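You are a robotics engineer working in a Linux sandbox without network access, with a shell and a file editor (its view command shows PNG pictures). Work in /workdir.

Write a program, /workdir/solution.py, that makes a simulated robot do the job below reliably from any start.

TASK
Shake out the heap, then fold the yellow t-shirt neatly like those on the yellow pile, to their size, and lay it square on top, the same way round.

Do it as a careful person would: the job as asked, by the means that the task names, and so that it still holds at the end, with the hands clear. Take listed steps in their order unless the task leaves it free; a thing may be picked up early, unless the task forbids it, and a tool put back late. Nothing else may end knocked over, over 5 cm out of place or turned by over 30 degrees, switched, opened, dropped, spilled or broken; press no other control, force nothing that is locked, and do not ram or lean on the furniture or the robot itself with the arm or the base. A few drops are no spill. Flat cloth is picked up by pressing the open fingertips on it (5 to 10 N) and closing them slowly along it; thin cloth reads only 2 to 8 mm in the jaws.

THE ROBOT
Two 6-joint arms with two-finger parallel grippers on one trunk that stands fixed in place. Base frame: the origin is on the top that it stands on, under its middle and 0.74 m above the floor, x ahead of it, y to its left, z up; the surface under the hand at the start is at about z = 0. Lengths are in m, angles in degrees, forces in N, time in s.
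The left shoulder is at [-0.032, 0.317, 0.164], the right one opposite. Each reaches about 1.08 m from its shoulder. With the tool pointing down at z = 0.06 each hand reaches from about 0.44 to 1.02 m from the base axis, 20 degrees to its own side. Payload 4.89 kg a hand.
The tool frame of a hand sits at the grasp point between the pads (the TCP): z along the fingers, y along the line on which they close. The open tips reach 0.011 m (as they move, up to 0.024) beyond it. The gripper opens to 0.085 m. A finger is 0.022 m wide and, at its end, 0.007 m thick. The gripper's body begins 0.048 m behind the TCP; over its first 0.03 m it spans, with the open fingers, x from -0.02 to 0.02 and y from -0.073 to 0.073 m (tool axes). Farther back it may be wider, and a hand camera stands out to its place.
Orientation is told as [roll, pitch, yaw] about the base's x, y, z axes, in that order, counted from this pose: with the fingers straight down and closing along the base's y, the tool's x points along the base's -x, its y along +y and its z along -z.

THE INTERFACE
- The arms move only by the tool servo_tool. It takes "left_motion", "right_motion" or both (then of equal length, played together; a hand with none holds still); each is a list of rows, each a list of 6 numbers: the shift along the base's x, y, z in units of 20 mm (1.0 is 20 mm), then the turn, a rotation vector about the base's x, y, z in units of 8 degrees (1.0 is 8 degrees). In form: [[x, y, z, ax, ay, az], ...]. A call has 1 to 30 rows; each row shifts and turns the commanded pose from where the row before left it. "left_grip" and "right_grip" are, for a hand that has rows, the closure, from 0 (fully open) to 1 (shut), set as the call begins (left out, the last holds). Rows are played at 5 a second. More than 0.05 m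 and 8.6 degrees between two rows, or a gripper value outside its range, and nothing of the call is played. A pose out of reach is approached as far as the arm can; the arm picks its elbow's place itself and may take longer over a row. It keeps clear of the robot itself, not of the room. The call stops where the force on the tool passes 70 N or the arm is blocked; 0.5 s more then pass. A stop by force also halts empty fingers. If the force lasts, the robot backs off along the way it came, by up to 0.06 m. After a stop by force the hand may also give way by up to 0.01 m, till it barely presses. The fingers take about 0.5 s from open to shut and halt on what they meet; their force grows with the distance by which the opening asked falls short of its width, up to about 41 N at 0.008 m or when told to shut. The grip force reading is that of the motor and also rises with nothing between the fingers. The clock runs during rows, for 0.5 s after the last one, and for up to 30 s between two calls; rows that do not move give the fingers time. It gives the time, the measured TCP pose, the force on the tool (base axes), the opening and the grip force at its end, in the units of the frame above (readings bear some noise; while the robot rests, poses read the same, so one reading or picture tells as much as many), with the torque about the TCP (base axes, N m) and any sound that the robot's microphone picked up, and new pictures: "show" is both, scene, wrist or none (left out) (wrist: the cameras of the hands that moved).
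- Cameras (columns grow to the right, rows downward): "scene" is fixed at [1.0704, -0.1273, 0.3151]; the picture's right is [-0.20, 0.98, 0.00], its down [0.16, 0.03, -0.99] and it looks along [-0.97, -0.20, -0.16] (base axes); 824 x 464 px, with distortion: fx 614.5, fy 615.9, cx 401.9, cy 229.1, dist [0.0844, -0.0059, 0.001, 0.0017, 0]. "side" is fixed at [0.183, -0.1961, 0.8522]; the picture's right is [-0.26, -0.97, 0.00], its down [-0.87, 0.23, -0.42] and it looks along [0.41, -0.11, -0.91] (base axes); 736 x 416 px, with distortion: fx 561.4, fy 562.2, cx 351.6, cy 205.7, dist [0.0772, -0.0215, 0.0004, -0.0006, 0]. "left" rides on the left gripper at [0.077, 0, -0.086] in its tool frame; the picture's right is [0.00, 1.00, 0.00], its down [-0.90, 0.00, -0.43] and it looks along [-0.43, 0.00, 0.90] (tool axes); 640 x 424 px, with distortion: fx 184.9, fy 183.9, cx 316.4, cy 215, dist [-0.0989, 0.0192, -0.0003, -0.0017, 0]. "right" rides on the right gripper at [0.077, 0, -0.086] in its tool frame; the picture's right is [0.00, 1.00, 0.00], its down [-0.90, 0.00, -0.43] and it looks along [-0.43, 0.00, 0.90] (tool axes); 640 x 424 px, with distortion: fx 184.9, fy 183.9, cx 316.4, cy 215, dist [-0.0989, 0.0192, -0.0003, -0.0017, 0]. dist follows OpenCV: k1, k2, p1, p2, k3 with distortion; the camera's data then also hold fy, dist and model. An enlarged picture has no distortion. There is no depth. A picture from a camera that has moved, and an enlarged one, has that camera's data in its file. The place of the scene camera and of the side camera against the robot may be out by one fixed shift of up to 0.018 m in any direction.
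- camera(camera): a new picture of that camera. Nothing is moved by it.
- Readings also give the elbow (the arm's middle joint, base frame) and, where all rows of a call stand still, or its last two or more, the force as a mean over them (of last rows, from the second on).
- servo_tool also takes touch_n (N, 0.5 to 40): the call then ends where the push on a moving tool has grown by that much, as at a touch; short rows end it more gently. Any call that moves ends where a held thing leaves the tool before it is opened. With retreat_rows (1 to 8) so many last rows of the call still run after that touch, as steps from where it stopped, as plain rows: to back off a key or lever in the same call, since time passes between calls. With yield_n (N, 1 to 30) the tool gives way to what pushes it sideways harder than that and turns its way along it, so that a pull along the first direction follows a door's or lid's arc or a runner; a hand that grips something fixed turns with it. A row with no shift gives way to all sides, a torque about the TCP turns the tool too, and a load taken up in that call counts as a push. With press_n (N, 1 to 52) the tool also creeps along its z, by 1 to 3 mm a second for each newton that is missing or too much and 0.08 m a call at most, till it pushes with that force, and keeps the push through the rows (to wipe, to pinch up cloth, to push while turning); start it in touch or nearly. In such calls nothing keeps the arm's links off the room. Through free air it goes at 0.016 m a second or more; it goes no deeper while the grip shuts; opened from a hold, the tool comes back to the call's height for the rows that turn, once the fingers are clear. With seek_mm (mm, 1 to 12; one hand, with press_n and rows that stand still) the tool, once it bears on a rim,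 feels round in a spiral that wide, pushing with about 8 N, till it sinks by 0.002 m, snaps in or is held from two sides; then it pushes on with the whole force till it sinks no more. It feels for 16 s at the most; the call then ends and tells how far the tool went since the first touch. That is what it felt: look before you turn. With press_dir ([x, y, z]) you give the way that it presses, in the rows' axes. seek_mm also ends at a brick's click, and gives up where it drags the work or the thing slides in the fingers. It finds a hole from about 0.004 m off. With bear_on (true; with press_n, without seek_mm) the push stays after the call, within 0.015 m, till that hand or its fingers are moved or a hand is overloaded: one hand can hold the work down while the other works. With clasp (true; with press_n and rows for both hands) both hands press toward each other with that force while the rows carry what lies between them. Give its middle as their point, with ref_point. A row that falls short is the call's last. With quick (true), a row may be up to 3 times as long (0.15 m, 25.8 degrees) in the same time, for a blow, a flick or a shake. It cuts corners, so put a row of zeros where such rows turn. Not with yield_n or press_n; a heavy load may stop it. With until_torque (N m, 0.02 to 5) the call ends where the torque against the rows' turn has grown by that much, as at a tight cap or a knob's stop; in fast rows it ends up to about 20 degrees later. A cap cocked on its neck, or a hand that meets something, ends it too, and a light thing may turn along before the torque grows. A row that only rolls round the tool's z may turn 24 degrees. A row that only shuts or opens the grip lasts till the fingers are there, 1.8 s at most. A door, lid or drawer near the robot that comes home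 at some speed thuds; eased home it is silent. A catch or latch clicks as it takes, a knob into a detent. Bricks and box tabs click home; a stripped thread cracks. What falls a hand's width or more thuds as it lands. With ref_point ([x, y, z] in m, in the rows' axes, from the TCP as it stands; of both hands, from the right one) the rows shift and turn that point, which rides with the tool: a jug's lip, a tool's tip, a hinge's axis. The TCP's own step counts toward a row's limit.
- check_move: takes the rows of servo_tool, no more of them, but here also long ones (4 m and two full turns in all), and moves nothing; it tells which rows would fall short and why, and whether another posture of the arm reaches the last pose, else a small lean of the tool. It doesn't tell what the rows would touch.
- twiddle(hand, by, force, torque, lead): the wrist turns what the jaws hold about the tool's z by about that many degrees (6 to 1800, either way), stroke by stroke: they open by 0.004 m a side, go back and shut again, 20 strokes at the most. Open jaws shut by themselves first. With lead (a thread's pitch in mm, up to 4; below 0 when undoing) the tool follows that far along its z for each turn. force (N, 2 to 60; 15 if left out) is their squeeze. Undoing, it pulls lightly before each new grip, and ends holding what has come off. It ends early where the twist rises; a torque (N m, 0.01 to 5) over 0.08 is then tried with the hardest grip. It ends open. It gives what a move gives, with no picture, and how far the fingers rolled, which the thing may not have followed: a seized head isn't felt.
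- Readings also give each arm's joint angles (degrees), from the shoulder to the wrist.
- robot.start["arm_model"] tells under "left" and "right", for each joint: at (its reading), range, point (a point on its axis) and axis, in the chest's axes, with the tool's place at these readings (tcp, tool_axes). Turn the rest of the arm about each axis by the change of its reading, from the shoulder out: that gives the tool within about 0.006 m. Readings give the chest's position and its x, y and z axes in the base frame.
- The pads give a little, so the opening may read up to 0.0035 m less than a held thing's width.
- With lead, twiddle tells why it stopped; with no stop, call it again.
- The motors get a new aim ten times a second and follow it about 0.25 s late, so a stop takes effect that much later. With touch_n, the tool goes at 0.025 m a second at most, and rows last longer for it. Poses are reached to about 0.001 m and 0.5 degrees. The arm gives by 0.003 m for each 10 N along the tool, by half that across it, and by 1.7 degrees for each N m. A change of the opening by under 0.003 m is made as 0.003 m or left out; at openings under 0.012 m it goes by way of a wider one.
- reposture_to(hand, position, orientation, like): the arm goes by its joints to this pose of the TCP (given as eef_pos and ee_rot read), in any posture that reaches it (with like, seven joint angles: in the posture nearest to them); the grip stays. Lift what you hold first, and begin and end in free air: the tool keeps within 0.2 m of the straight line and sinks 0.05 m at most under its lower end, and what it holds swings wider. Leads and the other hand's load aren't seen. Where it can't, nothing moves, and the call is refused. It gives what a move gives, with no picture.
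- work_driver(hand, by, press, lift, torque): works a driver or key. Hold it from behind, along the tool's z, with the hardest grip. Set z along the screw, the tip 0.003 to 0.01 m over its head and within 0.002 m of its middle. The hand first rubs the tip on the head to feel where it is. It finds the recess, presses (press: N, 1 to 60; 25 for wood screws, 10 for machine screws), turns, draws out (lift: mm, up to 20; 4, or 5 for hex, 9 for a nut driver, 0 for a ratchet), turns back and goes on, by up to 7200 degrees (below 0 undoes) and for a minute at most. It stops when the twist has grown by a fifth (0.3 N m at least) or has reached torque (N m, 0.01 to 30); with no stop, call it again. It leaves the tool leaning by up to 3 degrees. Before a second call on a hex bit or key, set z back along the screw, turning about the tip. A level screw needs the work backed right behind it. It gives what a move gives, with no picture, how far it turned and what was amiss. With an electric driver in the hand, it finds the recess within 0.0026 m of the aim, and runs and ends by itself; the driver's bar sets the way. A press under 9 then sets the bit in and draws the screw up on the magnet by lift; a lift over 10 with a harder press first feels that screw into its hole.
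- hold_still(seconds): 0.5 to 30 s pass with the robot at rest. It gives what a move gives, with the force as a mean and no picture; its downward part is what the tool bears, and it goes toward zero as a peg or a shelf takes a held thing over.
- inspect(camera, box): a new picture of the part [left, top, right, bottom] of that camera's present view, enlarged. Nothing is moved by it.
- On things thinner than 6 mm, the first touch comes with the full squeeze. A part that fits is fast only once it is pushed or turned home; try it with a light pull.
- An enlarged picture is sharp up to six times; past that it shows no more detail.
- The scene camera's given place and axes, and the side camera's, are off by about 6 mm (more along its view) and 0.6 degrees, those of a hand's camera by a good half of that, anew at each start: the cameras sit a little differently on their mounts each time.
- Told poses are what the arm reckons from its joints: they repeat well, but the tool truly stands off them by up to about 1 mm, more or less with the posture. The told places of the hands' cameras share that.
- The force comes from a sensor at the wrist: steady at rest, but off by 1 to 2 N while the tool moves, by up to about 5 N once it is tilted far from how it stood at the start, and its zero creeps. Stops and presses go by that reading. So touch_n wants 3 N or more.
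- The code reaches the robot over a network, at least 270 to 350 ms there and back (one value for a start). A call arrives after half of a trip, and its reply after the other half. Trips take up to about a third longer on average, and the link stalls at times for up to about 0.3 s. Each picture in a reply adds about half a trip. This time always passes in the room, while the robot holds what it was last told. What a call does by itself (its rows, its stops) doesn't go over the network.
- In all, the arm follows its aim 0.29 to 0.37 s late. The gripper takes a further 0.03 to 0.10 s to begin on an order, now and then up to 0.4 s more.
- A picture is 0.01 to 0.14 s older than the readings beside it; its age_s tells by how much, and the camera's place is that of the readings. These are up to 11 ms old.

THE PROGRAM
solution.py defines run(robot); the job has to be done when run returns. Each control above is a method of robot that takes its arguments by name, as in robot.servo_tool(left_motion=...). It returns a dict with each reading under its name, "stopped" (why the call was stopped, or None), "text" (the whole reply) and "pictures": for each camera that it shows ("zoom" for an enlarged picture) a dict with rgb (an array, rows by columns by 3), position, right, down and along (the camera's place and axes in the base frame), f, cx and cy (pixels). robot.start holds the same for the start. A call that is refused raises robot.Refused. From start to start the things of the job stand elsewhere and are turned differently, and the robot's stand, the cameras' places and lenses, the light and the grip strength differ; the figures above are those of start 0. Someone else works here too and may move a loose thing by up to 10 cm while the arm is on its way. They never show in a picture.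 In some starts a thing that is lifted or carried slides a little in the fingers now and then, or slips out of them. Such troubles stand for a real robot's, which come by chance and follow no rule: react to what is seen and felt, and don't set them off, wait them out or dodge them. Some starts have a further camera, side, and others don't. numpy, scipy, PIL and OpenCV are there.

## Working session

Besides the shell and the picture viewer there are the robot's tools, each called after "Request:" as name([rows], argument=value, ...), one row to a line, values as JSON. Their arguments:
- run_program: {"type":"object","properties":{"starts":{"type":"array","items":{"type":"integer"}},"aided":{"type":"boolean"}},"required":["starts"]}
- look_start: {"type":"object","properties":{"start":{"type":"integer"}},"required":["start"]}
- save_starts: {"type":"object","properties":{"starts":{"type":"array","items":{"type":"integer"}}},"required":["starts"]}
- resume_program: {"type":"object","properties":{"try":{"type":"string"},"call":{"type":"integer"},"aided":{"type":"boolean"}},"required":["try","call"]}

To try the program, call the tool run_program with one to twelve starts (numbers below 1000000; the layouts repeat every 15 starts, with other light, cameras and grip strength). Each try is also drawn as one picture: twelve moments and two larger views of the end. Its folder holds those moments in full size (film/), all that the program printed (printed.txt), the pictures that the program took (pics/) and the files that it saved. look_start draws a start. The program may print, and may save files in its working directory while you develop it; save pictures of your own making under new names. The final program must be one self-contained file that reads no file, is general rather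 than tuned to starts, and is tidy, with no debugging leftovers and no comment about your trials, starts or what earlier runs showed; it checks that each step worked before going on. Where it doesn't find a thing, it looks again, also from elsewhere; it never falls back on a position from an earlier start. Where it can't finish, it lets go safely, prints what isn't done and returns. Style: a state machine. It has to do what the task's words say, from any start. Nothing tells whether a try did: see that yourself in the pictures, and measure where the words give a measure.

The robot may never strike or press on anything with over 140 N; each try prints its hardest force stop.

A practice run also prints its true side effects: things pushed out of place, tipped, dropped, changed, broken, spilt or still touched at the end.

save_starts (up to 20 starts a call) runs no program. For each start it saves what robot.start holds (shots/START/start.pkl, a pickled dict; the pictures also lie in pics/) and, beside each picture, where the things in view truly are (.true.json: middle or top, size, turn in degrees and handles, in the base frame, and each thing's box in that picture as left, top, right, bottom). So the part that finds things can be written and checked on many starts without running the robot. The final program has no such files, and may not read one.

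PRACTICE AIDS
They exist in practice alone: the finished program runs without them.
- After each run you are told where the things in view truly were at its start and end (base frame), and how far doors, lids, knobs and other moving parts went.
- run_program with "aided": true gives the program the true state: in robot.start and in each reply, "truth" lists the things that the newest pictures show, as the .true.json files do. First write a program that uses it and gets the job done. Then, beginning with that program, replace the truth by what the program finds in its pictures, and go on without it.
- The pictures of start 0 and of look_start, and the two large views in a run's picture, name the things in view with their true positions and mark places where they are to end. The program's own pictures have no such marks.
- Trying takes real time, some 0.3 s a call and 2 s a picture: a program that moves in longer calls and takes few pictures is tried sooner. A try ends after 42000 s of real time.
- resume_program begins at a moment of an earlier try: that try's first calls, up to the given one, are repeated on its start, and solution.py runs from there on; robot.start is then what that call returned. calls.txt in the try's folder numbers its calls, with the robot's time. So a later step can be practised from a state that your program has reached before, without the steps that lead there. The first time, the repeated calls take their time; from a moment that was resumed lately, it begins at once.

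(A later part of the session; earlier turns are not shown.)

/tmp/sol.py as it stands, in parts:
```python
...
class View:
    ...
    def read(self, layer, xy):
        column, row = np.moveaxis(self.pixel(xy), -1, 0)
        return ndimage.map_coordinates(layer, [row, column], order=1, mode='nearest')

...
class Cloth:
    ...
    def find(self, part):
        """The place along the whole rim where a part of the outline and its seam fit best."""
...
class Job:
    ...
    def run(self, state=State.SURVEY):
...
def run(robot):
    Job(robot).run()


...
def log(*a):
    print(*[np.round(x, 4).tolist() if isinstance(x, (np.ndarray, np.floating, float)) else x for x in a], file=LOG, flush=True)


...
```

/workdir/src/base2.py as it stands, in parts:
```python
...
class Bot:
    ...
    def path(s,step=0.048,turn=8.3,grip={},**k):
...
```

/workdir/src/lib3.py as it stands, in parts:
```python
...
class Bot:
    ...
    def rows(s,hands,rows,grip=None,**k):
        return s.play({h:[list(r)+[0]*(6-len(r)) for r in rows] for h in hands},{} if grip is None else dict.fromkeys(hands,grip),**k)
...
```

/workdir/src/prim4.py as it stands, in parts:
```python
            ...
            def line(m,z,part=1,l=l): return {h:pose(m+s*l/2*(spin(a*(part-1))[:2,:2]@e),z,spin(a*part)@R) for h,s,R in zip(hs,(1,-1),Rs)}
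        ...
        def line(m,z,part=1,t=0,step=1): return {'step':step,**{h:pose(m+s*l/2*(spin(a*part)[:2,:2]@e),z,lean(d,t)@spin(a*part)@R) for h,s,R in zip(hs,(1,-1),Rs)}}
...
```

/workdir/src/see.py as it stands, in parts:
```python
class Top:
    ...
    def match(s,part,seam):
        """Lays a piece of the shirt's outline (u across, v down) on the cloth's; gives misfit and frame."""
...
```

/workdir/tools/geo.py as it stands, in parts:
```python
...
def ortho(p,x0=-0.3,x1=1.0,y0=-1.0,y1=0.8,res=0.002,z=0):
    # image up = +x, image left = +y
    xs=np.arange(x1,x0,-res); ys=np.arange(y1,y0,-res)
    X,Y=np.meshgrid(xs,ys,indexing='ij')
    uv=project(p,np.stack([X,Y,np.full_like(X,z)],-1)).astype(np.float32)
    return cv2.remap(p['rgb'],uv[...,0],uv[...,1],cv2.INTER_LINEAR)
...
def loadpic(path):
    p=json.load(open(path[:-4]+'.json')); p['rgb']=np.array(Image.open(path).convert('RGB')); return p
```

```bash
cd /workdir; for s in 165 166 167 168 169 170; do echo "=== $s"; grep -v "^#\|collar\|TRUTH\|left behind\|floor" runs/024_start$s/log.txt | tr '\n' '~' | sed 's/~  rehearse//g' | tr '~' '\n' | cut -c1-190 | head -70; done
```

```text
=== 165
== SURVEY 0.0
edges [(46, 0.392, False), (136, 0.696, True), (-135, 0.412, True), (-44, 0.796, False)]
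pile [0.1852, 0.0949] 42.1376 0.1797 0.2206 0.0389
site 0.0255 [0.609, -0.106] -138 0.0296 0.0402 0.031 0.0052 0.0068 None
site 0.0268 [0.609, -0.129] -158 0.0665 0.0121 0.0305 0.0042 0.0062 None
site 0.027 [0.612, -0.126] -148 None
site 0.0282 [0.582, -0.08] -128 0.056 0.0405 0.0312 0.0092 0.0053 None
site 0.031 [0.55, -0.07] -118 None
site 0.031 [0.64, -0.195] -168 0.0588 0.0012 0.0101 0.004 0.0127 None
site 0.0329 [0.539, -0.136] -138 None
site 0.0331 [0.552, -0.166] -148 None
site 0.0334 [0.609, -0.199] -158 None
site 0.0335 [0.559, -0.079] -158 0.0951 0.003 0.0389 None
site 0.034 [0.58, -0.155] -168 None
site 0.0341 [0.506, -0.035] -108 None
site 0.0359 [0.645, -0.262] -178 0.0946 0.0012 0.0096 0.0066 0.0137 None
site 0.0364 [0.57, -0.225] -168 None
site 0.0364 [0.449, -0.027] -98 None
site 0.0373 [0.512, -0.09] -128 None
site 0.0381 [0.382, -0.035] -88 None
site 0.0398 [0.643, -0.319] 172 0.0946 0.002 0.047 0.0023 0.0186 None
site 0.0403 [0.335, -0.04] -78 None
site 0.0408 [0.562, -0.15] -128 None
site 0.0409 [0.389, -0.077] -98 None
site 0.0415 [0.492, -0.206] -148 None
site 0.0416 [0.456, -0.085] -108 None
site 0.0421 [0.575, -0.202] -178 0.0957 0.0037 0.0495 None
!! TROUBLE Trouble('no room to fold the shirt')
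== SURVEY 11.6
edges [(46, 0.392, False), (136, 0.696, True), (-135, 0.412, True), (-44, 0.796, False)]
pile [0.1855, 0.0956] 42.1376 0.1797 0.2198 0.0384
site 0.0255 [0.609, -0.106] -138 0.0296 0.0402 0.031 0.0052 0.0068 None
site 0.0268 [0.609, -0.129] -158 0.0665 0.0121 0.0305 0.0042 0.0062 None
site 0.027 [0.612, -0.126] -148 None
site 0.0282 [0.582, -0.08] -128 0.056 0.0405 0.0312 0.0092 0.0053 None
site 0.0309 [0.55, -0.07] -118 None
site 0.031 [0.64, -0.195] -168 0.0588 0.0012 0.0101 0.004 0.0127 None
site 0.0328 [0.539, -0.136] -138 None
site 0.0331 [0.552, -0.166] -148 None
site 0.0334 [0.609, -0.199] -158 None
site 0.0334 [0.559, -0.079] -158 0.0951 0.003 0.0389 None
site 0.0339 [0.58, -0.155] -168 None
site 0.034 [0.506, -0.035] -108 None
site 0.0359 [0.645, -0.262] -178 0.0946 0.0012 0.0096 0.0066 0.0137 None
site 0.0364 [0.57, -0.225] -168 None
site 0.0364 [0.449, -0.027] -98 None
site 0.0373 [0.512, -0.09] -128 None
site 0.038 [0.382, -0.035] -88 None
site 0.0398 [0.643, -0.319] 172 0.0946 0.002 0.047 0.0023 0.0186 None
site 0.0402 [0.335, -0.04] -78 None
site 0.0408 [0.562, -0.15] -128 None
site 0.0409 [0.389, -0.077] -98 None
site 0.0415 [0.492, -0.206] -148 None
site 0.0416 [0.456, -0.085] -108 None
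site 0.0421 [0.585, -0.212] -178 0.0955 0.0019 0.0495 None
!! TROUBLE Trouble('no room to fold the shirt')
== SURVEY 50.5
edges [(46, 0.392, False), (136, 0.696, True), (-135, 0.412, True), (-44, 0.796, False)]
pile [0.1853, 0.0956] 42.1376 0.1797 0.2196 0.0389
site 0.0255 [0.609, -0.106] -138 0.0296 0.0402 0.031 0.0052 0.0068 None
site 0.0268 [0.609, -0.129] -158 0.0665 0.0121 0.0305 0.0042 0.0062 None
site 0.027 [0.612, -0.126] -148 None
site 0.0282 [0.582, -0.08] -128 0.056 0.0405 0.0312 0.0092 0.0053 None
site 0.0309 [0.55, -0.07] -118 None
site 0.031 [0.64, -0.195] -168 0.0588 0.0012 0.0101 0.004 0.0127 None
site 0.0328 [0.539, -0.136] -138 None
site 0.0331 [0.552, -0.166] -148 None
site 0.0334 [0.609, -0.199] -158 None
site 0.0334 [0.559, -0.079] -158 0.0951 0.003 0.0389 None
site 0.0339 [0.58, -0.155] -168 None
=== 166
== SURVEY 0.0
edges [(0, 0.744, True), (90, 0.48, False), (-180, 0.032, False), (-89, 1.016, True)]
pile [0.1516, -0.2244] 161.5651 0.1815 0.2176 0.0299
site 0.016 [0.245, -0.006] 2 0.0099 0.0001 0.0001 0.0048 0.0001 0.0225
chosen [0.2451, -0.0059] 1.5651
== SHAKE 11.8
== SPREAD 39.7
line [0.473, -0.2199] [0.455, 0.2341] 0.4544
== FLATTEN 63.6
see 0.0018 0.0088 -0.0779 0.0247 0.0 0.1483 2.1868 -167.708
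hold hem False [0.2451, -0.0059] 1.5651 0.0001
== FLATTEN 89.9
see 0.0017 0.0019 -0.0048 0.4336 0.307 0.0 1.5793 0.2384
== FOLD_SIDES 93.0
   sides 0.4327 [(0.124, 0.144), (0.175, 0.193), (0.184, 0.187), (0.155, 0.16), (0.154, 0.157), (0.153, 0.154)]
   marks 1 [[0.1136, 0.165, 0.0958], [0.4127, 0.138, 0.1088]]
== FOLD_SIDES 106.0
   sides 0.4347 [(0.103, 0.139), (0.107, 0.19), (0.104, 0.186), (0.106, 0.158), (0.105, 0.154), (0.104, 0.149)]
   marks -1 [[0.1095, 0.177, 0.0838], [0.4147, 0.133, 0.0868]]
== FOLD_SIDES 125.2
   sides 0.436 [(0.102, 0.075), (0.103, 0.078), (0.098, 0.08), (0.096, 0.085), (0.094, 0.089), (0.091, 0.088)]
== FOLD_HALF 128.4
== STACK 140.5
   packet 0.234 [0.174, 0.18, 0.182, 0.182, 0.184] 0.9212
pile again (array([ 0.1526, -0.2315]), 161.0, 0.184, 0.218)
== CHECK 185.3
   check [0.0093, -0.0455, 0.0811, -0.0063] 0.0249 0.0867 0.1456 0.7452 1.5083
== SHAKE 189.1
== SPREAD 210.6
line [0.525, -0.2299] [0.425, 0.1941] 0.4356
== FLATTEN 234.8
see 0.009 0.0056 -0.0256 0.2399 0.0 0.0 -178.9994 -162.1313
== SHAKE 238.1
== SPREAD 260.0
=== 167
== SURVEY 0.0
edges [(0, 0.744, True), (90, 0.488, False), (180, 0.04, False), (-90, 1.008, True)]
pile [0.1187, -0.2414] 173.211 0.1904 0.2248 0.0232
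site 0.0116 [0.235, 0.008] 3 0.006 0.0002 0.0002 0.003 0.0002 0.0425
site 0.0123 [0.227, 0.025] -7 0.004 0.0003 0.0003 0.0034 0.0003 0.0425
chosen [0.2265, 0.0254] -6.789
== SHAKE 9.8
== SPREAD 41.9
line [0.415, -0.2106] [0.537, 0.2474] 0.474
== FLATTEN 69.1
see 0.0023 0.0108 -0.0932 0.3191 0.146 0.0 -11.2123 -3.7646
hold hem False [0.2265, 0.0254] -6.789 0.0006
== FLATTEN 97.9
see 0.0012 0.0018 0.0046 0.4325 0.311 0.0 -7.2762 -7.4019
== FOLD_SIDES 101.0
   sides 0.4313 [(0.144, 0.149), (0.208, 0.188), (0.202, 0.196), (0.157, 0.159), (0.156, 0.16), (0.155, 0.156)]
   marks 1 [[0.1251, 0.194, 0.1062], [0.4113, 0.141, 0.1132]]
== FOLD_SIDES 112.9
   sides 0.4333 [(0.092, 0.138), (0.096, 0.185), (0.097, 0.19), (0.1, 0.151), (0.104, 0.151), (0.107, 0.147)]
   marks -1 [[0.1193, 0.177, 0.0994], [0.4133, 0.129, 0.0912]]
== FOLD_SIDES 129.2
   sides 0.438 [(0.097, 0.092), (0.098, 0.092), (0.098, 0.09), (0.099, 0.092), (0.1, 0.093), (0.101, 0.089)]
== FOLD_HALF 132.4
== STACK 145.0
   packet 0.2453 [0.184, 0.187, 0.189, 0.192, 0.193] 0.9333
pile again (array([ 0.1187, -0.2416]), 173.2, 0.19, 0.225)
== CHECK 191.2
   check [-0.0113, -0.0677, 0.0563, -0.0732] -0.0137 0.0507 0.1509 0.8354 1.2617
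== SHAKE 197.1
!! TROUBLE Trouble('stopped in row 1 (left hand): the held thing left the tool; the commanded pose is now the measured one')
== SHAKE 212.1
!! TROUBLE Trouble('stopped in row 10 (left hand): the force on the tool passed its limit at 70 N (the readings are from after the stop); the commanded pose is now the measured one')
== SHAKE 217.7
!! TROUBLE Trouble('the left arm fell short')
== SHAKE 223.6
!! TROUBLE Trouble('the left arm fell short')
== SHAKE 226.4
!! TROUBLE Trouble('stopped in row 10 (left hand): the force on the tool passed its limit at 70 N (the readings are from after the stop); the commanded pose is now the measured one')
== SHAKE 231.7
!! TROUBLE Trouble('stopped in row 10 (left hand): the force on the tool passed its limit at 70 N (the readings are from after the stop); the commanded pose is now the measured one')
== SHAKE 238.2
!! TROUBLE Trouble('the left arm fell short')
=== 168
== SURVEY 0.0
edges [(0, 0.736, True), (90, 0.544, False), (180, 0.048, False), (-90, 0.928, True)]
pile [0.1283, -0.1736] -178.3153 0.1775 0.213 0.0329
site 0.0133 [0.235, 0.004] 2 0.0095 0.0001 0.0001 0.0041 0.0001 0.0166
chosen [0.2351, 0.0037] 1.6847
== SHAKE 9.9
== SPREAD 36.7
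line [0.465, -0.2059] [0.513, 0.2641] 0.4724
== FLATTEN 61.4
see 0.0092 0.0019 0.0161 0.3233 0.129 1.035 -177.4241 135.9509
hold shoulders True [0.2351, 0.0037] 1.6847 0.0057
== FLATTEN 91.8
see 0.003 0.0097 0.0055 0.358 0.0 0.0 3.2249 -2.2135
hold hem False [0.2351, 0.0037] 1.6847 0.0002
== FLATTEN 115.4
see 0.0017 0.0018 -0.0099 0.4324 0.307 0.0 2.2206 2.4868
== FOLD_SIDES 118.5
   sides 0.4293 [(0.16, 0.147), (0.22, 0.23), (0.213, 0.219), (0.158, 0.155), (0.159, 0.153), (0.152, 0.155)]
   marks 1 [[0.1227, 0.215, 0.0997], [0.4093, 0.136, 0.1067]]
== FOLD_SIDES 135.3
   sides 0.4333 [(0.087, 0.131), (0.09, 0.209), (0.094, 0.219), (0.096, 0.143), (0.101, 0.138), (0.105, 0.133)]
   marks -1 [[0.1327, 0.216, 0.0965], [0.4133, 0.12, 0.0847]]
== FOLD_SIDES 150.0
   sides 0.433 [(0.088, 0.089), (0.089, 0.09), (0.093, 0.088), (0.091, 0.088), (0.092, 0.089), (0.09, 0.087)]
== FOLD_HALF 153.2
== STACK 167.5
   packet 0.231 [0.175, 0.179, 0.18, 0.183, 0.181] 0.922
pile again (array([ 0.1284, -0.1738]), -177.3, 0.178, 0.213)
== CHECK 207.3
   check [-0.0095, -0.0121, 0.026, -0.0017] -0.0165 0.1323 0.1417 0.8651 1.11
== SHAKE 211.0
== SPREAD 237.0
line [0.511, -0.2019] [0.405, 0.0261] 0.2514
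== SHAKE 239.8
=== 169
== SURVEY 0.0
edges [(0, 0.744, True), (90, 0.536, False), (180, 0.04, False), (-90, 0.952, True)]
pile [0.1542, -0.1938] 180.0 0.178 0.216 0.037
site 0.0131 [0.245, 0.02] 0 0.0095 0.0 0.0 0.0039 0.0 0.0136
chosen [0.245, 0.02] -0.0
== SHAKE 9.3
== SPREAD 32.9
line [0.461, -0.198] [0.553, 0.27] 0.477
== FLATTEN 61.1
see 0.0067 0.0029 -0.0981 0.181 0.0 0.9483 -179.6803 139.0632
hold shoulders True [0.245, 0.02] -0.0 0.0059
== FLATTEN 91.2
see 0.0014 0.0086 -0.2292 0.2293 0.136 0.0 2.2451 -69.5933
hold hem False [0.245, 0.02] -0.0 0.0001
== FLATTEN 114.6
see 0.0018 0.0028 -0.0031 0.4406 0.315 0.0 -0.2293 0.6556
== FOLD_SIDES 117.7
   sides 0.4383 [(0.158, 0.147), (0.234, 0.21), (0.217, 0.205), (0.16, 0.159), (0.157, 0.16), (0.157, 0.158)]
   marks 1 [[0.1094, 0.216, 0.1], [0.4183, 0.143, 0.107]]
== FOLD_SIDES 130.8
   sides 0.4393 [(0.091, 0.142), (0.094, 0.208), (0.095, 0.201), (0.098, 0.153), (0.102, 0.151), (0.104, 0.147)]
   marks -1 [[0.1094, 0.195, 0.095], [0.4193, 0.131, 0.085]]
== FOLD_SIDES 145.0
   sides 0.437 [(0.09, 0.085), (0.091, 0.086), (0.092, 0.085), (0.091, 0.084), (0.093, 0.086), (0.094, 0.086)]
== FOLD_HALF 148.1
== STACK 162.4
   packet 0.2333 [0.175, 0.177, 0.179, 0.177, 0.179] 0.9357
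pile again (array([ 0.1542, -0.1938]), 180.0, 0.18, 0.216)
== CHECK 207.8
   check [-0.002, 0.006, 0.004, 0.002] 0.0006 0.1424 0.1438 0.9427 1.19
=== 170
== SURVEY 0.0
edges [(0, 0.748, True), (90, 0.536, False), (-180, 0.048, False), (-89, 1.2, True)]
pile [0.1187, -0.1902] 173.6598 0.1721 0.2069 0.0465
site 0.0124 [0.235, 0.026] 4 0.0047 0.0002 0.0002 0.003 0.0002 0.0143
chosen [0.2354, 0.0263] 3.6598
== SHAKE 9.5
== SPREAD 32.8
line [0.461, -0.1977] [0.347, 0.2483] 0.4603
== FLATTEN 55.5
see 0.0017 0.0083 -0.0849 0.3246 0.144 0.0 1.4695 11.4666
hold hem False [0.2354, 0.0263] 3.6598 0.0001
== FLATTEN 78.5
see 0.0013 0.0016 -0.0082 0.433 0.311 0.0 4.0197 2.9247
== FOLD_SIDES 81.7
   sides 0.4323 [(0.144, 0.142), (0.204, 0.193), (0.189, 0.19), (0.16, 0.16), (0.159, 0.158), (0.156, 0.156)]
   marks 1 [[0.1095, 0.196, 0.097], [0.4123, 0.139, 0.104]]
== FOLD_SIDES 97.6
   sides 0.434 [(0.092, 0.129), (0.097, 0.188), (0.098, 0.18), (0.101, 0.149), (0.103, 0.147), (0.105, 0.141)]
   marks -1 [[0.1061, 0.174, 0.0811], [0.414, 0.124, 0.082]]
== FOLD_SIDES 114.6
   sides 0.4353 [(0.092, 0.076), (0.093, 0.078), (0.093, 0.08), (0.092, 0.083), (0.091, 0.086), (0.09, 0.084)]
== FOLD_HALF 119.3
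== STACK 134.8
   packet 0.2357 [0.169, 0.178, 0.177, 0.179, 0.179] 0.914
pile again (array([ 0.1185, -0.1897]), 172.9, 0.173, 0.207)
== CHECK 174.8
   check [0.0022, 0.0052, 0.006, 0.0015] 0.0113 0.1396 0.1381 0.9216 1.0467
```

```bash
cd /workdir; cat tools/m6.py tools/m7.py; for s in 171 172 174 176 178 179; do echo "=== $s"; grep -v "^#\|collar\|TRUTH\|left behind\|floor" runs/024_start$s/log.txt | tr '\n' '~' | sed 's/~  rehearse//g' | tr '~' '\n' | cut -c1-190 | head -70; done
```

```text
import sys,glob;sys.path.insert(0,'tools')
from geo import *
# usage: m6.py out cols res run... : all zooms of the runs, each run starting a new row
out=sys.argv[1]; n=int(sys.argv[2]); res=float(sys.argv[3]); rows=[]; H,W=int(0.56/res),int(0.62/res)
for d in sys.argv[4:]:
    d,_,r=d.partition(':'); sl=slice(*[int(x) if x else None for x in r.split(':')]) if r else slice(1,None)
    ims=[]
    for f in sorted(glob.glob(f'runs/{d}/pics/*_zoom.png'))[sl]:
        p=loadpic(f); P=np.array(p['position']); A=np.array(p['along']); c=P-A*P[2]/A[2]
        a=np.array([0.33*A[2],0,0])*0; c=P[:2]+(c[:2]-P[:2])*0.32
        im=ortho(p,c[0]-0.29,c[0]+0.28,c[1]-0.32,c[1]+0.31,res)[:H,:W].copy()
        cv2.putText(im,d[4:].replace('start','')+':'+f.split('/')[-1][:3],(2,12),0,.45,(255,0,0)); ims.append(im)
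    while len(ims)%n: ims.append(np.zeros((H,W,3),np.uint8))
    rows+=[np.hstack(ims[i:i+n]) for i in range(0,len(ims),n)]
Image.fromarray(np.vstack(rows)).save(out)
import sys,glob;sys.path.insert(0,'tools')
from geo import *
# usage: m7.py out run... : pile before / after (zooms whose camera is near the pile, height ~0.45)
out=sys.argv[1]; rows=[]; res=0.001
for d in sys.argv[2:]:
    import re
    L=open(f'runs/{d}/log.txt').read()
    m=re.search(r'^pile \[([-\d.]+), ([-\d.]+)\]',L,re.M); c=np.array([float(m[1]),float(m[2])])
    fs=[f for f in sorted(glob.glob(f'runs/{d}/pics/*_zoom.png')) if abs(loadpic(f)['position'][2]-0.45)<0.01]
    ims=[]
    for f,z in zip(fs[1:3],(0.04,0.06)):
        p=loadpic(f); im=ortho(p,c[0]-0.16,c[0]+0.17,c[1]-0.15,c[1]+0.16,res,z)[:320,:300].copy()
        cv2.putText(im,d[4:].replace('start','')+':'+f.split('/')[-1][:3],(2,12),0,.45,(255,0,0)); ims.append(im)
    while len(ims)<2: ims.append(np.zeros((320,300,3),np.uint8))
    rows.append(np.hstack(ims))
while len(rows)%3: rows.append(0*rows[0])
Image.fromarray(np.vstack([np.hstack(rows[i:i+3]) for i in range(0,len(rows),3)])).save(out)
=== 171
== SURVEY 0.0
edges [(0, 0.752, True), (90, 0.54, False), (-180, 0.048, False), (-89, 0.968, True)]
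pile [0.1398, -0.1894] -165.9637 0.1834 0.2212 0.0364
site 0.0139 [0.246, 0.005] 4 0.008 0.0002 0.0002 0.0042 0.0002 0.0355
site 0.015 [0.236, 0.075] 4 0.004 0.0002 0.0002 0.003 0.0002 0.0355
chosen [0.2355, 0.0749] 4.0363
== SHAKE 9.5
== SPREAD 37.3
line [0.487, -0.1316] [0.423, 0.3584] 0.4942
== FLATTEN 61.8
see 0.0065 0.0023 0.035 0.3307 0.135 1.0333 -175.9684 143.6412
hold shoulders True [0.2355, 0.0749] 4.0363 0.0036
== FLATTEN 86.0
see 0.0025 0.0066 -0.219 0.1618 0.0 0.0 7.9159 -79.5616
hold hem False [0.2355, 0.0749] 4.0363 0.0004
== FLATTEN 114.1
see 0.0023 0.0031 -0.0085 0.4453 0.318 0.0 4.045 4.5371
== FOLD_SIDES 117.3
   sides 0.44 [(0.172, 0.152), (0.21, 0.212), (0.198, 0.21), (0.157, 0.164), (0.157, 0.164), (0.154, 0.165)]
   marks 1 [[0.1242, 0.2, 0.1027], [0.42, 0.145, 0.1097]]
== FOLD_SIDES 131.8
   sides 0.445 [(0.103, 0.142), (0.106, 0.207), (0.107, 0.204), (0.11, 0.155), (0.113, 0.153), (0.118, 0.152)]
   marks -1 [[0.1104, 0.194, 0.0907], [0.425, 0.137, 0.0877]]
== FOLD_SIDES 145.8
   sides 0.4393 [(0.103, 0.077), (0.104, 0.078), (0.105, 0.078), (0.105, 0.081), (0.107, 0.081), (0.109, 0.081)]
== FOLD_HALF 148.7
== STACK 163.2
   packet 0.2543 [0.179, 0.192, 0.19, 0.19, 0.191] 0.9301
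pile again (array([ 0.1396, -0.1897]), -166.0, 0.183, 0.221)
== CHECK 205.2
   check [-0.0143, -0.0104, 0.039, 0.0046] 0.0077 0.122 0.147 0.8336 1.2283
== SHAKE 209.0
== SPREAD 241.4
line [0.447, -0.1436] [0.531, 0.1124] 0.2694
== SHAKE 244.3
=== 172
== SURVEY 0.0
edges [(0, 0.648, True), (90, 0.552, False), (180, 0.156, False), (-90, 0.956, True)]
pile [0.0154, -0.1755] 167.7352 0.1799 0.2163 0.0404
site 0.0217 [0.135, 0.088] -2 0.0045 0.0001 0.0001 0.0028 0.0001 0.1204
site 0.0224 [0.145, 0.018] -2 0.0089 0.0001 0.0001 0.003 0.0001 0.0802
site 0.0239 [0.125, 0.158] -2 0.005 0.0006 0.1027
site 0.0249 [0.127, 0.071] 8 0.004 0.0004 0.003 0.0058 0.0004 0.084
chosen [0.1452, 0.0185] -2.2648
== SHAKE 12.2
== SPREAD 51.5
line [0.355, -0.2142] [0.321, 0.2618] 0.4772
== FLATTEN 76.3
see 0.002 0.011 -0.1094 0.1537 0.0 0.13 -6.5168 -108.5677
hold hem False [0.1452, 0.0185] -2.2648 0.0003
== FLATTEN 98.7
see 0.0015 0.0019 -0.0023 0.4464 0.319 0.0 -2.5825 -3.2689
== FOLD_SIDES 101.7
   sides 0.445 [(0.152, 0.15), (0.213, 0.185), (0.194, 0.204), (0.165, 0.163), (0.163, 0.161), (0.16, 0.16)]
   marks 1 [[0.1211, 0.194, 0.1009], [0.425, 0.144, 0.1079]]
== FOLD_SIDES 112.4
   sides 0.4453 [(0.088, 0.144), (0.091, 0.187), (0.091, 0.207), (0.094, 0.158), (0.101, 0.155), (0.102, 0.151)]
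   marks -1 [[0.1461, 0.192, 0.0999], [0.4253, 0.135, 0.0859]]
== FOLD_SIDES 127.4
   sides 0.442 [(0.089, 0.096), (0.091, 0.097), (0.09, 0.093), (0.09, 0.095), (0.092, 0.094), (0.089, 0.09)]
== FOLD_HALF 131.2
== STACK 146.8
   packet 0.232 [0.185, 0.187, 0.185, 0.185, 0.19] 0.9434
pile again (array([ 0.0152, -0.1754]), 167.5, 0.18, 0.216)
   TEXT ["right hand out of reach, approached as far as the arm can: row 21 (row 21: the arm can't take that pose from this posture; short by 0.019 m and 3.0 degrees)"]
!! TROUBLE Trouble('the left arm fell short')
   TEXT ["right hand out of reach, approached as far as the arm can: row 1 (row 1: the arm can't take that pose from this posture; short by 0.02 m and 3.0 degrees)"]
   TEXT ["right hand out of reach, approached as far as the arm can: row 3 (row 3: the arm can't take that pose from this posture; short by 0.016 m and 0.0 degrees)"]
== STACK 181.2
== SHAKE 187.4
== SPREAD 209.9
line [0.333, -0.2102] [0.375, 0.2038] 0.4161
== FLATTEN 234.4
see 0.0064 0.0056 0.0816 0.2609 0.109 0.8683 177.0962 135.6443
hold hem True [0.1452, 0.0185] -2.2648 0.0009
=== 174
== SURVEY 0.0
edges [(0, 0.744, True), (90, 0.544, False), (180, 0.048, False), (-90, 0.952, True)]
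pile [0.1257, -0.1914] 178.0251 0.1781 0.2149 0.0435
site 0.0122 [0.235, 0.087] -2 0.0056 0.0001 0.0001 0.0029 0.0001 0.018
chosen [0.2351, 0.0874] -1.9749
== SHAKE 11.2
== SPREAD 37.8
line [0.435, -0.1402] [0.441, 0.3278] 0.468
== FLATTEN 60.8
see 0.002 0.0111 -0.1235 0.3131 0.15 0.2083 -1.9161 2.0967
hold hem False [0.2351, 0.0874] -1.9749 0.0001
== FLATTEN 85.8
see 0.0014 0.001 -0.0073 0.4408 0.318 0.0 -2.2315 -2.0181
== FOLD_SIDES 88.9
   sides 0.4393 [(0.15, 0.144), (0.197, 0.19), (0.209, 0.191), (0.163, 0.162), (0.161, 0.16), (0.159, 0.159)]
   marks 1 [[0.1138, 0.186, 0.1001], [0.4193, 0.141, 0.1071]]
== FOLD_SIDES 99.5
   sides 0.4407 [(0.087, 0.131), (0.09, 0.184), (0.09, 0.183), (0.094, 0.153), (0.097, 0.148), (0.1, 0.143)]
   marks -1 [[0.1097, 0.171, 0.0931], [0.4207, 0.127, 0.0851]]
== FOLD_SIDES 113.1
   sides 0.444 [(0.089, 0.086), (0.09, 0.089), (0.087, 0.088), (0.088, 0.091), (0.086, 0.093), (0.084, 0.091)]
== FOLD_HALF 115.9
== STACK 130.9
   packet 0.2347 [0.177, 0.181, 0.183, 0.183, 0.182] 0.9313
pile again (array([ 0.125 , -0.1916]), 178.1, 0.178, 0.215)
== CHECK 170.7
   check [-0.0119, 0.0037, 0.0007, 0.0051] -0.0098 0.1474 0.1426 0.9152 1.1783
=== 176
== SURVEY 0.0
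edges [(0, 0.744, True), (90, 0.544, False), (180, 0.048, False), (-90, 0.944, True)]
pile [0.1384, -0.1837] -173.1572 0.1854 0.223 0.0305
site 0.0155 [0.227, 0.054] 7 0.004 0.0003 0.0003 0.0034 0.0003 0.0251
chosen [0.2265, 0.0544] 6.8428
== SHAKE 9.8
== SPREAD 35.4
line [0.471, -0.1334] [0.521, 0.3486] 0.4846
== FLATTEN 61.1
see 0.0087 0.0037 -0.0802 0.2043 0.0 0.93 -169.6898 148.7954
hold shoulders True [0.2265, 0.0544] 6.8428 0.0033
== FLATTEN 84.8
see 0.0011 0.009 0.0099 0.3629 0.0 0.0 9.2387 3.943
hold hem False [0.2265, 0.0544] 6.8428 0.0005
== FLATTEN 108.0
see 0.0011 0.0021 -0.0013 0.443 0.312 0.0 6.7134 7.9624
== FOLD_SIDES 111.1
   sides 0.4413 [(0.147, 0.146), (0.24, 0.234), (0.22, 0.221), (0.163, 0.159), (0.161, 0.158), (0.157, 0.156)]
   marks 1 [[0.1209, 0.22, 0.1037], [0.4213, 0.14, 0.1107]]
== FOLD_SIDES 130.9
   sides 0.4367 [(0.097, 0.134), (0.1, 0.215), (0.102, 0.212), (0.105, 0.147), (0.11, 0.144), (0.113, 0.136)]
   marks -1 [[0.1277, 0.212, 0.0944], [0.4167, 0.125, 0.0887]]
== FOLD_SIDES 146.7
   sides 0.4347 [(0.1, 0.093), (0.101, 0.092), (0.102, 0.089), (0.103, 0.089), (0.105, 0.089), (0.106, 0.087)]
== FOLD_HALF 151.0
== STACK 165.8
   packet 0.2527 [0.19, 0.195, 0.193, 0.19, 0.19] 0.9295
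pile again (array([ 0.1385, -0.1834]), -173.0, 0.186, 0.222)
   TEXT ["left hand out of reach, approached as far as the arm can: row 4 (row 4: the arm would meet the robot's body; short by 0.012 m and 4.0 degrees)"]
!! TROUBLE Trouble('the left arm fell short')
   TEXT ["left hand out of reach, approached as far as the arm can: row 1 (row 1: the arm would meet the robot's body; short by 0.013 m and 5.0 degrees)"]
== STACK 206.2
== SHAKE 209.7
== SPREAD 236.5
line [0.495, -0.1374] [0.357, 0.3266] 0.4841
=== 178
== SURVEY 0.0
edges [(0, 0.744, True), (90, 0.544, False), (180, 0.048, False), (-90, 0.952, True)]
pile [0.1425, -0.1907] 164.5388 0.1824 0.22 0.0295
site 0.0184 [0.236, 0.033] 5 0.008 0.0002 0.0002 0.0042 0.0002 0.0156
chosen [0.2357, 0.033] 4.5388
== SHAKE 9.4
== SPREAD 34.7
line [0.473, -0.1616] [0.415, 0.2984] 0.4636
== FLATTEN 60.1
see 0.0018 0.0101 -0.0867 0.2951 0.0 0.1283 3.8734 -2.2704
hold hem False [0.2357, 0.033] 4.5388 0.0002
== FLATTEN 89.7
see 0.0012 0.0016 0.0019 0.4389 0.31 0.0 3.8805 4.2953
== FOLD_SIDES 92.9
   sides 0.4387 [(0.152, 0.145), (0.21, 0.192), (0.206, 0.192), (0.161, 0.163), (0.157, 0.161), (0.155, 0.155)]
   marks 1 [[0.1271, 0.204, 0.1022], [0.4187, 0.139, 0.1092]]
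== FOLD_SIDES 104.2
   sides 0.437 [(0.101, 0.134), (0.1, 0.188), (0.102, 0.185), (0.103, 0.155), (0.108, 0.149), (0.113, 0.142)]
   marks -1 [[0.1091, 0.173, 0.0874], [0.417, 0.125, 0.0872]]
== FOLD_SIDES 122.6
   sides 0.438 [(0.099, 0.074), (0.099, 0.077), (0.098, 0.077), (0.097, 0.08), (0.099, 0.084), (0.099, 0.08)]
== FOLD_HALF 127.0
== STACK 140.3
   packet 0.2417 [0.172, 0.185, 0.182, 0.182, 0.183] 0.9204
pile again (array([ 0.1423, -0.1907]), 164.9, 0.182, 0.22)
== CHECK 183.2
   check [-0.0289, -0.0111, -0.0056, -0.0028] -0.0061 0.1255 0.1464 0.8915 1.1983
== SHAKE 187.1
== SPREAD 214.4
line [0.515, -0.1756] [0.399, 0.0904] 0.2902
== SHAKE 217.2
== SPREAD 237.2
line [0.485, -0.1676] [0.505, 0.2704] 0.4385
=== 179
== SURVEY 0.0
edges [(0, 0.744, True), (90, 0.536, False), (180, 0.04, False), (-90, 0.936, True)]
pile [0.1372, -0.1726] 180.0 0.176 0.214 0.0348
site 0.0123 [0.245, 0.05] 0 0.0095 0.0 0.0 0.0039 0.0 0.0112
chosen [0.245, 0.05] -0.0
== SHAKE 11.8
== SPREAD 36.0
line [0.465, -0.176] [0.429, 0.318] 0.4953
== FLATTEN 61.6
see 0.0104 0.0023 0.0143 0.3239 0.129 1.025 -177.4484 135.9144
hold shoulders True [0.245, 0.05] -0.0 0.006
== FLATTEN 92.1
see 0.0019 0.0083 -0.2292 0.1662 0.0 0.0 1.1161 -84.9472
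hold hem False [0.245, 0.05] -0.0 0.0001
== FLATTEN 116.4
see 0.0018 0.0023 -0.0115 0.4339 0.314 0.0 0.4758 0.5585
== FOLD_SIDES 119.4
   sides 0.43 [(0.158, 0.147), (0.235, 0.19), (0.214, 0.173), (0.158, 0.157), (0.157, 0.156), (0.154, 0.159)]
   marks 1 [[0.1217, 0.216, 0.099], [0.41, 0.14, 0.106]]
== FOLD_SIDES 138.4
   sides 0.4337 [(0.086, 0.131), (0.091, 0.185), (0.093, 0.169), (0.096, 0.148), (0.1, 0.143), (0.104, 0.139)]
   marks -1 [[0.1101, 0.169, 0.089], [0.4137, 0.125, 0.084]]
== FOLD_SIDES 152.4
   sides 0.4353 [(0.086, 0.089), (0.092, 0.087), (0.092, 0.086), (0.092, 0.087), (0.093, 0.086), (0.094, 0.081)]
== FOLD_HALF 155.6
== STACK 171.5
   packet 0.2437 [0.177, 0.183, 0.182, 0.181, 0.184] 0.924
pile again (array([ 0.1362, -0.1736]), -180.0, 0.178, 0.214)
== CHECK 212.3
   check [-0.019, -0.011, 0.009, -0.003] -0.0053 0.1195 0.1424 0.8682 1.0633
```

```bash
cd /workdir; cat > tools/m10.py <<'E'
import sys,glob,re;sys.path.insert(0,'tools')
from geo import *
# usage: m10.py out run... : packet on table, pile before, pile after (by call numbers in the log)
out=sys.argv[1]; rows=[]; res=0.0012
for d in sys.argv[2:]:
    L=open(f'runs/{d}/log.txt').read()
    m=re.search(r'^pile \[([-\d.]+), ([-\d.]+)\]',L,re.M); c=np.array([float(m[1]),float(m[2])])
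    ins=[(mm.start()) for mm in re.finditer(r'^#\d+ inspect',L,re.M)]
    fs=sorted(glob.glob(f'runs/{d}/pics/*_zoom.png'))
    ims=[]
    for key,z in (('   packet',0.012),('   check',0.06)):
        k=L.find(key)
        if k<0: ims.append(np.zeros((266,250,3),np.uint8)); continue
        p=loadpic(fs[sum(i<k for i in ins)-1]); cc=c
        if z<0.05:
            t=re.findall(r"'yellow t-shirt','centre': \[([-\d.]+),([-\d.]+)",L[:k]); cc=np.array(t[-1],float) if t else np.array(p['position'][:2])+(0.08,0)
        im=ortho(p,cc[0]-0.16,cc[0]+0.17,cc[1]-0.15,cc[1]+0.16,res,z)[:266,:250].copy()
        cv2.putText(im,d[4:].replace('start',''),(2,12),0,.45,(255,0,0)); ims.append(im)
    rows.append(np.hstack(ims))
while len(rows)%3: rows.append(0*rows[0])
Image.fromarray(np.vstack([np.hstack(rows[i:i+3]) for i in range(0,len(rows),3)])).save(out)
E
python tools/m10.py /tmp/a.png 024_start{166,167,168,169,170,171,172,174,176,178,179}
```

```text
(no output)
```

View /tmp/a.png

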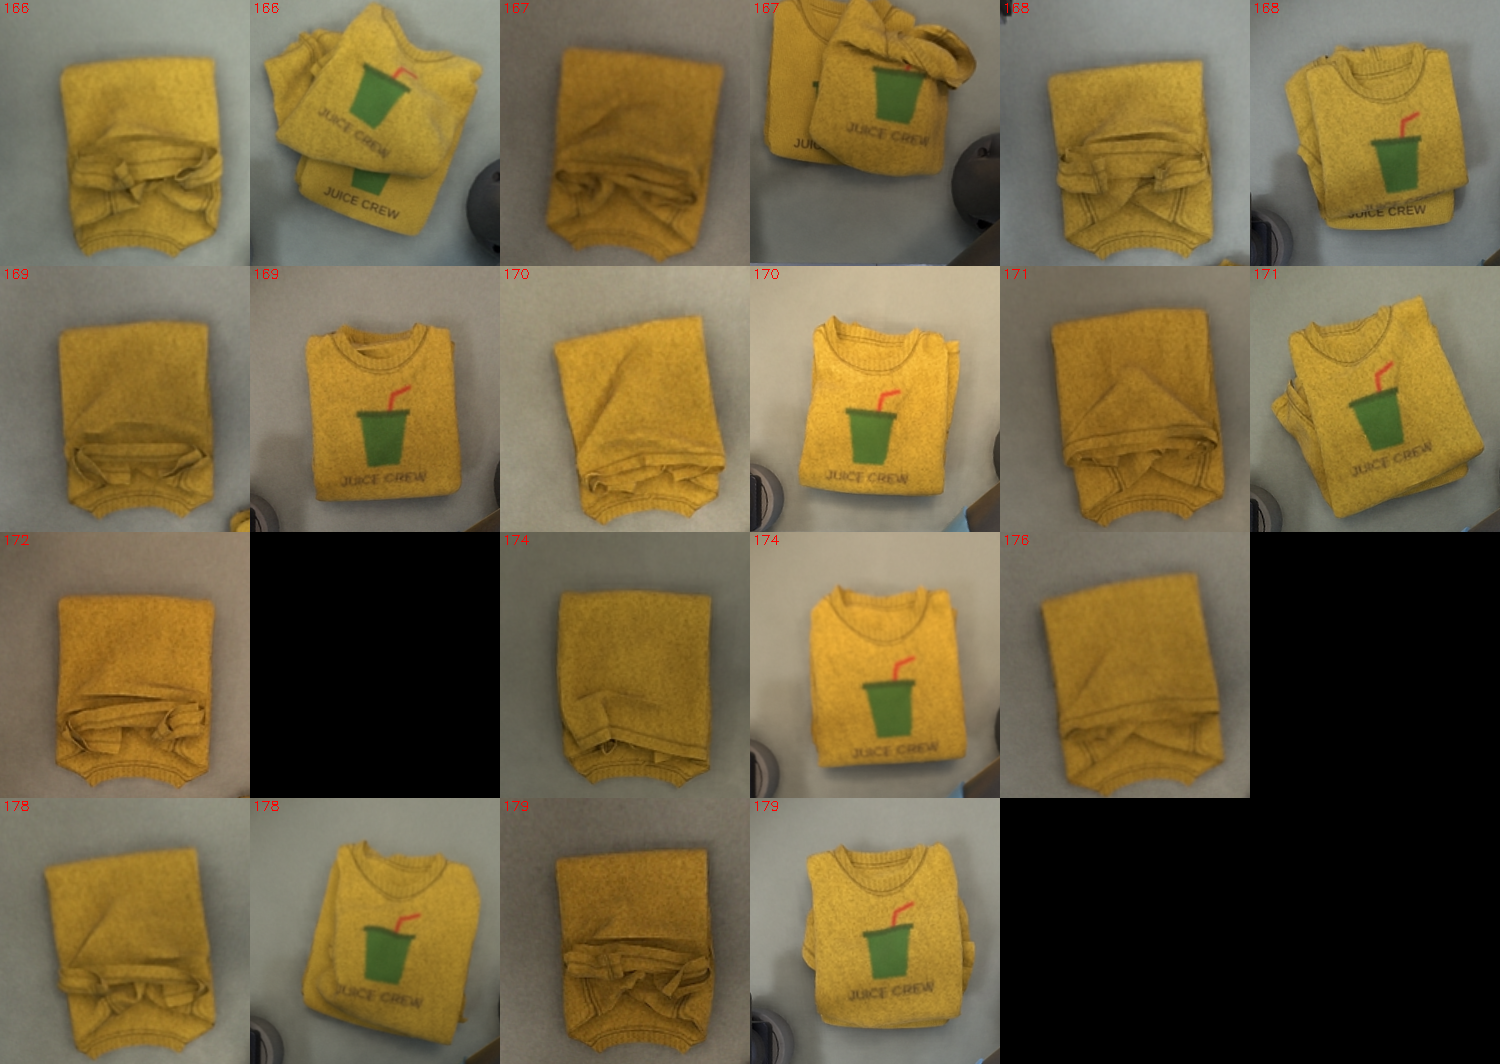

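```bash
cd /workdir; cat > /tmp/h1.py <<'E'
import re,sys,ast,numpy as np,glob
def parse(line):
    m=re.match(r"#(\d+) t=([\d.]+) (.*?) ?l=(\[.*?\]) (\[.*?\]) w=([\d.]+) F=(\[.*?\]) r=(\[.*?\]) (\[.*?\]) w=([\d.]+) F=(\[.*?\])",line)
    if m: return dict(n=int(m[1]),t=float(m[2]),l=np.array(eval(m[4])),lr=eval(m[5]),lw=float(m[6]),lF=eval(m[7]),r=np.array(eval(m[8])),rr=eval(m[9]),rw=float(m[10]),rF=eval(m[11]))
def truth(line):
    if "TRUTH {'name': 'yellow" in line:
        try: return ast.literal_eval(line.strip()[6:])
        except Exception: return None
if __name__=='__main__':
  for d in sys.argv[1:]:
    L=open(f'runs/{d}/log.txt').read().split('\n')
    try: a=next(i for i,l in enumerate(L) if l.startswith('== FOLD_HALF')); b=next(i for i,l in enumerate(L) if l.startswith('== STACK'))
    except StopIteration: continue
    t0=[truth(l) for l in L[:a] if truth(l)][-1]
    calls=[parse(l) for l in L[a:b] if parse(l)]
    e=next((i for i,l in enumerate(L) if i>b and l.startswith('==')),len(L))
    t1=next(truth(l) for l in L[b:] if truth(l))
    sc=[parse(l) for l in L[b:e] if parse(l)]
    neck=np.array(t0['neck'][:2]); hem=np.array(t0['own_corners'])[:2,:2]; v=hem.mean(0)-neck; v/=np.linalg.norm(v)
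    pin=next(c for c in calls if c['lw']<0.02); k=calls.index(pin)
    V=lambda p:np.round((np.array(p)[...,:2]-neck)@v,3)
    sp=next((c for c in sc if c['lw']<0.02),None)
    print(d[-3:],'hem0',V(hem),'pinch',V(pin['l']),V(pin['r']),pin['lr'],pin['rr'],'w',pin['lw'],pin['rw'],'end',V(calls[k+1]['l']),'hem1',V(np.array(t1['own_corners'])[:2]),'neck1',V(t1['neck']),'far',V(t1['corners']).max(),V(t1['corners']).min(),'| stack pinch',sp and (V(sp['l']),sp['lw'],sp['rw']))
    tt=[truth(l) for l in L[e:] if truth(l)]
    if tt:
        c=np.array(tt[0]['corners'])[:,:2]; print('       on pile',np.round([np.linalg.norm(c[1]-c[0]),np.linalg.norm(c[2]-c[1])],3),'top',tt[0].get('top_z'))
E
python /tmp/h1.py 024_start{166,167,168,169,170,171,172,174,176,178,179} 021_start{154,155,159,161,163}
```

```text
166 hem0 [0.424 0.422] pinch 0.393 0.4 [0, 0, -88] [-1, 0, 92] w 0.0049 0.0049 end 0.089 hem1 [0.102 0.092] neck1 0.015 far 0.24 0.003 | stack pinch (np.float64(0.047), 0.0059, 0.0073)
       on pile [0.154 0.161] top 0.084
167 hem0 [0.417 0.423] pinch 0.414 0.412 [0, 0, -99] [0, 0, 81] w 0.0041 0.0041 end 0.089 hem1 [0.072 0.07 ] neck1 0.016 far 0.249 0.024 | stack pinch (np.float64(0.052), 0.0041, 0.0071)
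       on pile [0.157 0.151] top 0.084
168 hem0 [0.424 0.417] pinch 0.39 0.387 [0, 0, -86] [0, 0, 93] w 0.0032 0.0036 end 0.081 hem1 [0.111 0.095] neck1 0.01 far 0.227 0.014 | stack pinch (np.float64(0.038), 0.0052, 0.0064)
       on pile [0.178 0.195] top 0.076
169 hem0 [0.417 0.413] pinch 0.4 0.401 [1, 0, -89] [0, 0, 91] w 0.0043 0.0051 end 0.073 hem1 [0.042 0.047] neck1 0.012 far 0.228 0.018 | stack pinch (np.float64(0.04), 0.0047, 0.0059)
       on pile [0.172 0.195] top 0.082
170 hem0 [0.423 0.417] pinch 0.406 0.409 [0, 0, -85] [0, 0, 95] w 0.0055 0.0039 end 0.066 hem1 [0.029 0.042] neck1 0.009 far 0.234 0.007 | stack pinch (np.float64(0.033), 0.0086, 0.0074)
       on pile [0.186 0.181] top 0.081
171 hem0 [0.421 0.416] pinch 0.415 0.422 [0, 0, -85] [-1, 0, 95] w 0.0033 0.0036 end 0.079 hem1 [0.07  0.075] neck1 0.016 far 0.245 0.013 | stack pinch (np.float64(0.047), 0.0069, 0.0069)
       on pile [0.191 0.2  ] top 0.074
172 hem0 [0.415 0.424] pinch 0.402 0.4 [0, 0, -94] [0, 0, 86] w 0.0048 0.0045 end 0.066 hem1 [0.037 0.065] neck1 0.01 far 0.224 0.021 | stack pinch (np.float64(0.035), 0.0075, 0.0048)
       on pile [0.221 0.069] top 0.135
174 hem0 [0.426 0.422] pinch 0.412 0.414 [0, 0, -91] [-1, 0, 89] w 0.0039 0.0045 end 0.054 hem1 [0.038 0.031] neck1 0.013 far 0.229 0.018 | stack pinch (np.float64(0.041), 0.0072, 0.0081)
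       on pile [0.178 0.205] top 0.079
176 hem0 [0.415 0.416] pinch 0.41 0.412 [0, 0, -83] [0, 0, 97] w 0.0035 0.0041 end 0.085 hem1 [0.064 0.073] neck1 0.012 far 0.248 0.019 | stack pinch (np.float64(0.042), 0.0049, 0.0061)
       on pile [0.316 0.373] top 0.058
178 hem0 [0.421 0.417] pinch 0.4 0.406 [0, 0, -86] [0, 0, 94] w 0.0061 0.0061 end 0.08 hem1 [0.08 0.05] neck1 0.006 far 0.238 0.002 | stack pinch (np.float64(0.034), 0.007, 0.0077)
       on pile [0.214 0.168] top 0.092
179 hem0 [0.422 0.415] pinch 0.397 0.398 [0, 0, -89] [0, 0, 91] w 0.0048 0.0044 end 0.086 hem1 [0.11  0.058] neck1 0.009 far 0.235 0.01 | stack pinch (np.float64(0.043), 0.0068, 0.0064)
       on pile [0.172 0.2  ] top 0.088
154 hem0 [0.425 0.415] pinch 0.397 0.394 [0, 0, -91] [-1, 0, 89] w 0.0043 0.0065 end 0.041 hem1 [0.066 0.004] neck1 0.006 far 0.209 0.005 | stack pinch (np.float64(0.035), 0.0079, 0.0108)
       on pile [0.181 0.201] top 0.083
155 hem0 [0.424 0.42 ] pinch 0.411 0.412 [0, 0, -85] [0, 0, 95] w 0.0036 0.0039 end 0.019 hem1 [0.001 0.002] neck1 0.007 far 0.206 0.003 | stack pinch (np.float64(0.025), 0.0096, 0.0081)
       on pile [0.166 0.18 ] top 0.092
159 hem0 [0.418 0.422] pinch 0.41 0.409 [0, 0, -94] [0, 0, 86] w 0.0045 0.0064 end 0.022 hem1 [ 0.016 -0.002] neck1 -0.0 far 0.208 0.003 | stack pinch (np.float64(0.018), 0.0096, 0.008)
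       on pile [0.205 0.163] top 0.087
161 hem0 [0.422 0.416] pinch 0.414 0.418 [0, 0, -92] [0, 0, 88] w 0.0032 0.0041 end 0.02 hem1 [0.003 0.009] neck1 0.012 far 0.218 0.007 | stack pinch (np.float64(0.026), 0.008, 0.0056)
       on pile [0.177 0.208] top 0.079
163 hem0 [0.419 0.41 ] pinch 0.408 0.408 [0, 0, -92] [-1, 0, 88] w 0.0064 0.0039 end 0.027 hem1 [-0.002  0.011] neck1 0.009 far 0.211 0.002 | stack pinch (np.float64(0.024), 0.0087, 0.0103)
       on pile [0.188 0.172] top 0.088
```

```bash
cd /workdir; ls runs/024_start174/film; grep "TRUTH {'name': 'yellow" runs/024_start174/log.txt | tail -4 | cut -c1-420;  python - <<'E'
from PIL import Image
im=Image.open('runs/024_start174/film.png'); print(im.size)
E
```

```text
00_0s.png
01_19s.png
02_36s.png
03_47s.png
04_59s.png
05_70s.png
06_89s.png
07_103s.png
08_116s.png
09_129s.png
10_159s.png
11_175s.png
   TRUTH {'name': 'yellow t-shirt','centre': [0.116,-0.196,0.057],'corners': [[0.016,-0.113,0.052],[0.028,-0.291,0.055],[0.232,-0.267,0.046],[0.22,-0.123,0.045]],'top_z': 0.096,'own_corners': [[0.218,-0.152,0.059],[0.218,-0.216,0.058],[0.117,-0.231,0.053],[0.127,-0.143,0.051]],'lies_open': 0.26,'neck': [0.219,-0.191,0.07]}
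   TRUTH {'name': 'yellow t-shirt','centre': [0.117,-0.196,0.056],'corners': [[0.016,-0.113,0.053],[0.028,-0.291,0.056],[0.232,-0.267,0.046],[0.22,-0.121,0.043]],'top_z': 0.079,'own_corners': [[0.217,-0.154,0.052],[0.22,-0.216,0.052],[0.117,-0.231,0.053],[0.127,-0.143,0.05]],'lies_open': 0.26,'neck': [0.223,-0.19,0.049]}
   TRUTH {'name': 'yellow t-shirt','centre': [0.117,-0.196,0.056],'corners': [[0.016,-0.113,0.053],[0.028,-0.291,0.056],[0.232,-0.267,0.046],[0.22,-0.121,0.043]],'top_z': 0.079,'own_corners': [[0.217,-0.154,0.052],[0.22,-0.216,0.052],[0.117,-0.231,0.053],[0.127,-0.143,0.05]],'lies_open': 0.26,'neck': [0.223,-0.19,0.049]}
   TRUTH {'name': 'yellow t-shirt','centre': [0.117,-0.196,0.056],'corners': [[0.016,-0.113,0.053],[0.028,-0.291,0.056],[0.232,-0.267,0.046],[0.22,-0.121,0.043]],'top_z': 0.079,'own_corners': [[0.217,-0.154,0.052],[0.22,-0.216,0.052],[0.117,-0.231,0.053],[0.127,-0.143,0.05]],'lies_open': 0.26,'neck': [0.223,-0.19,0.049]}
(1280, 1000)
```

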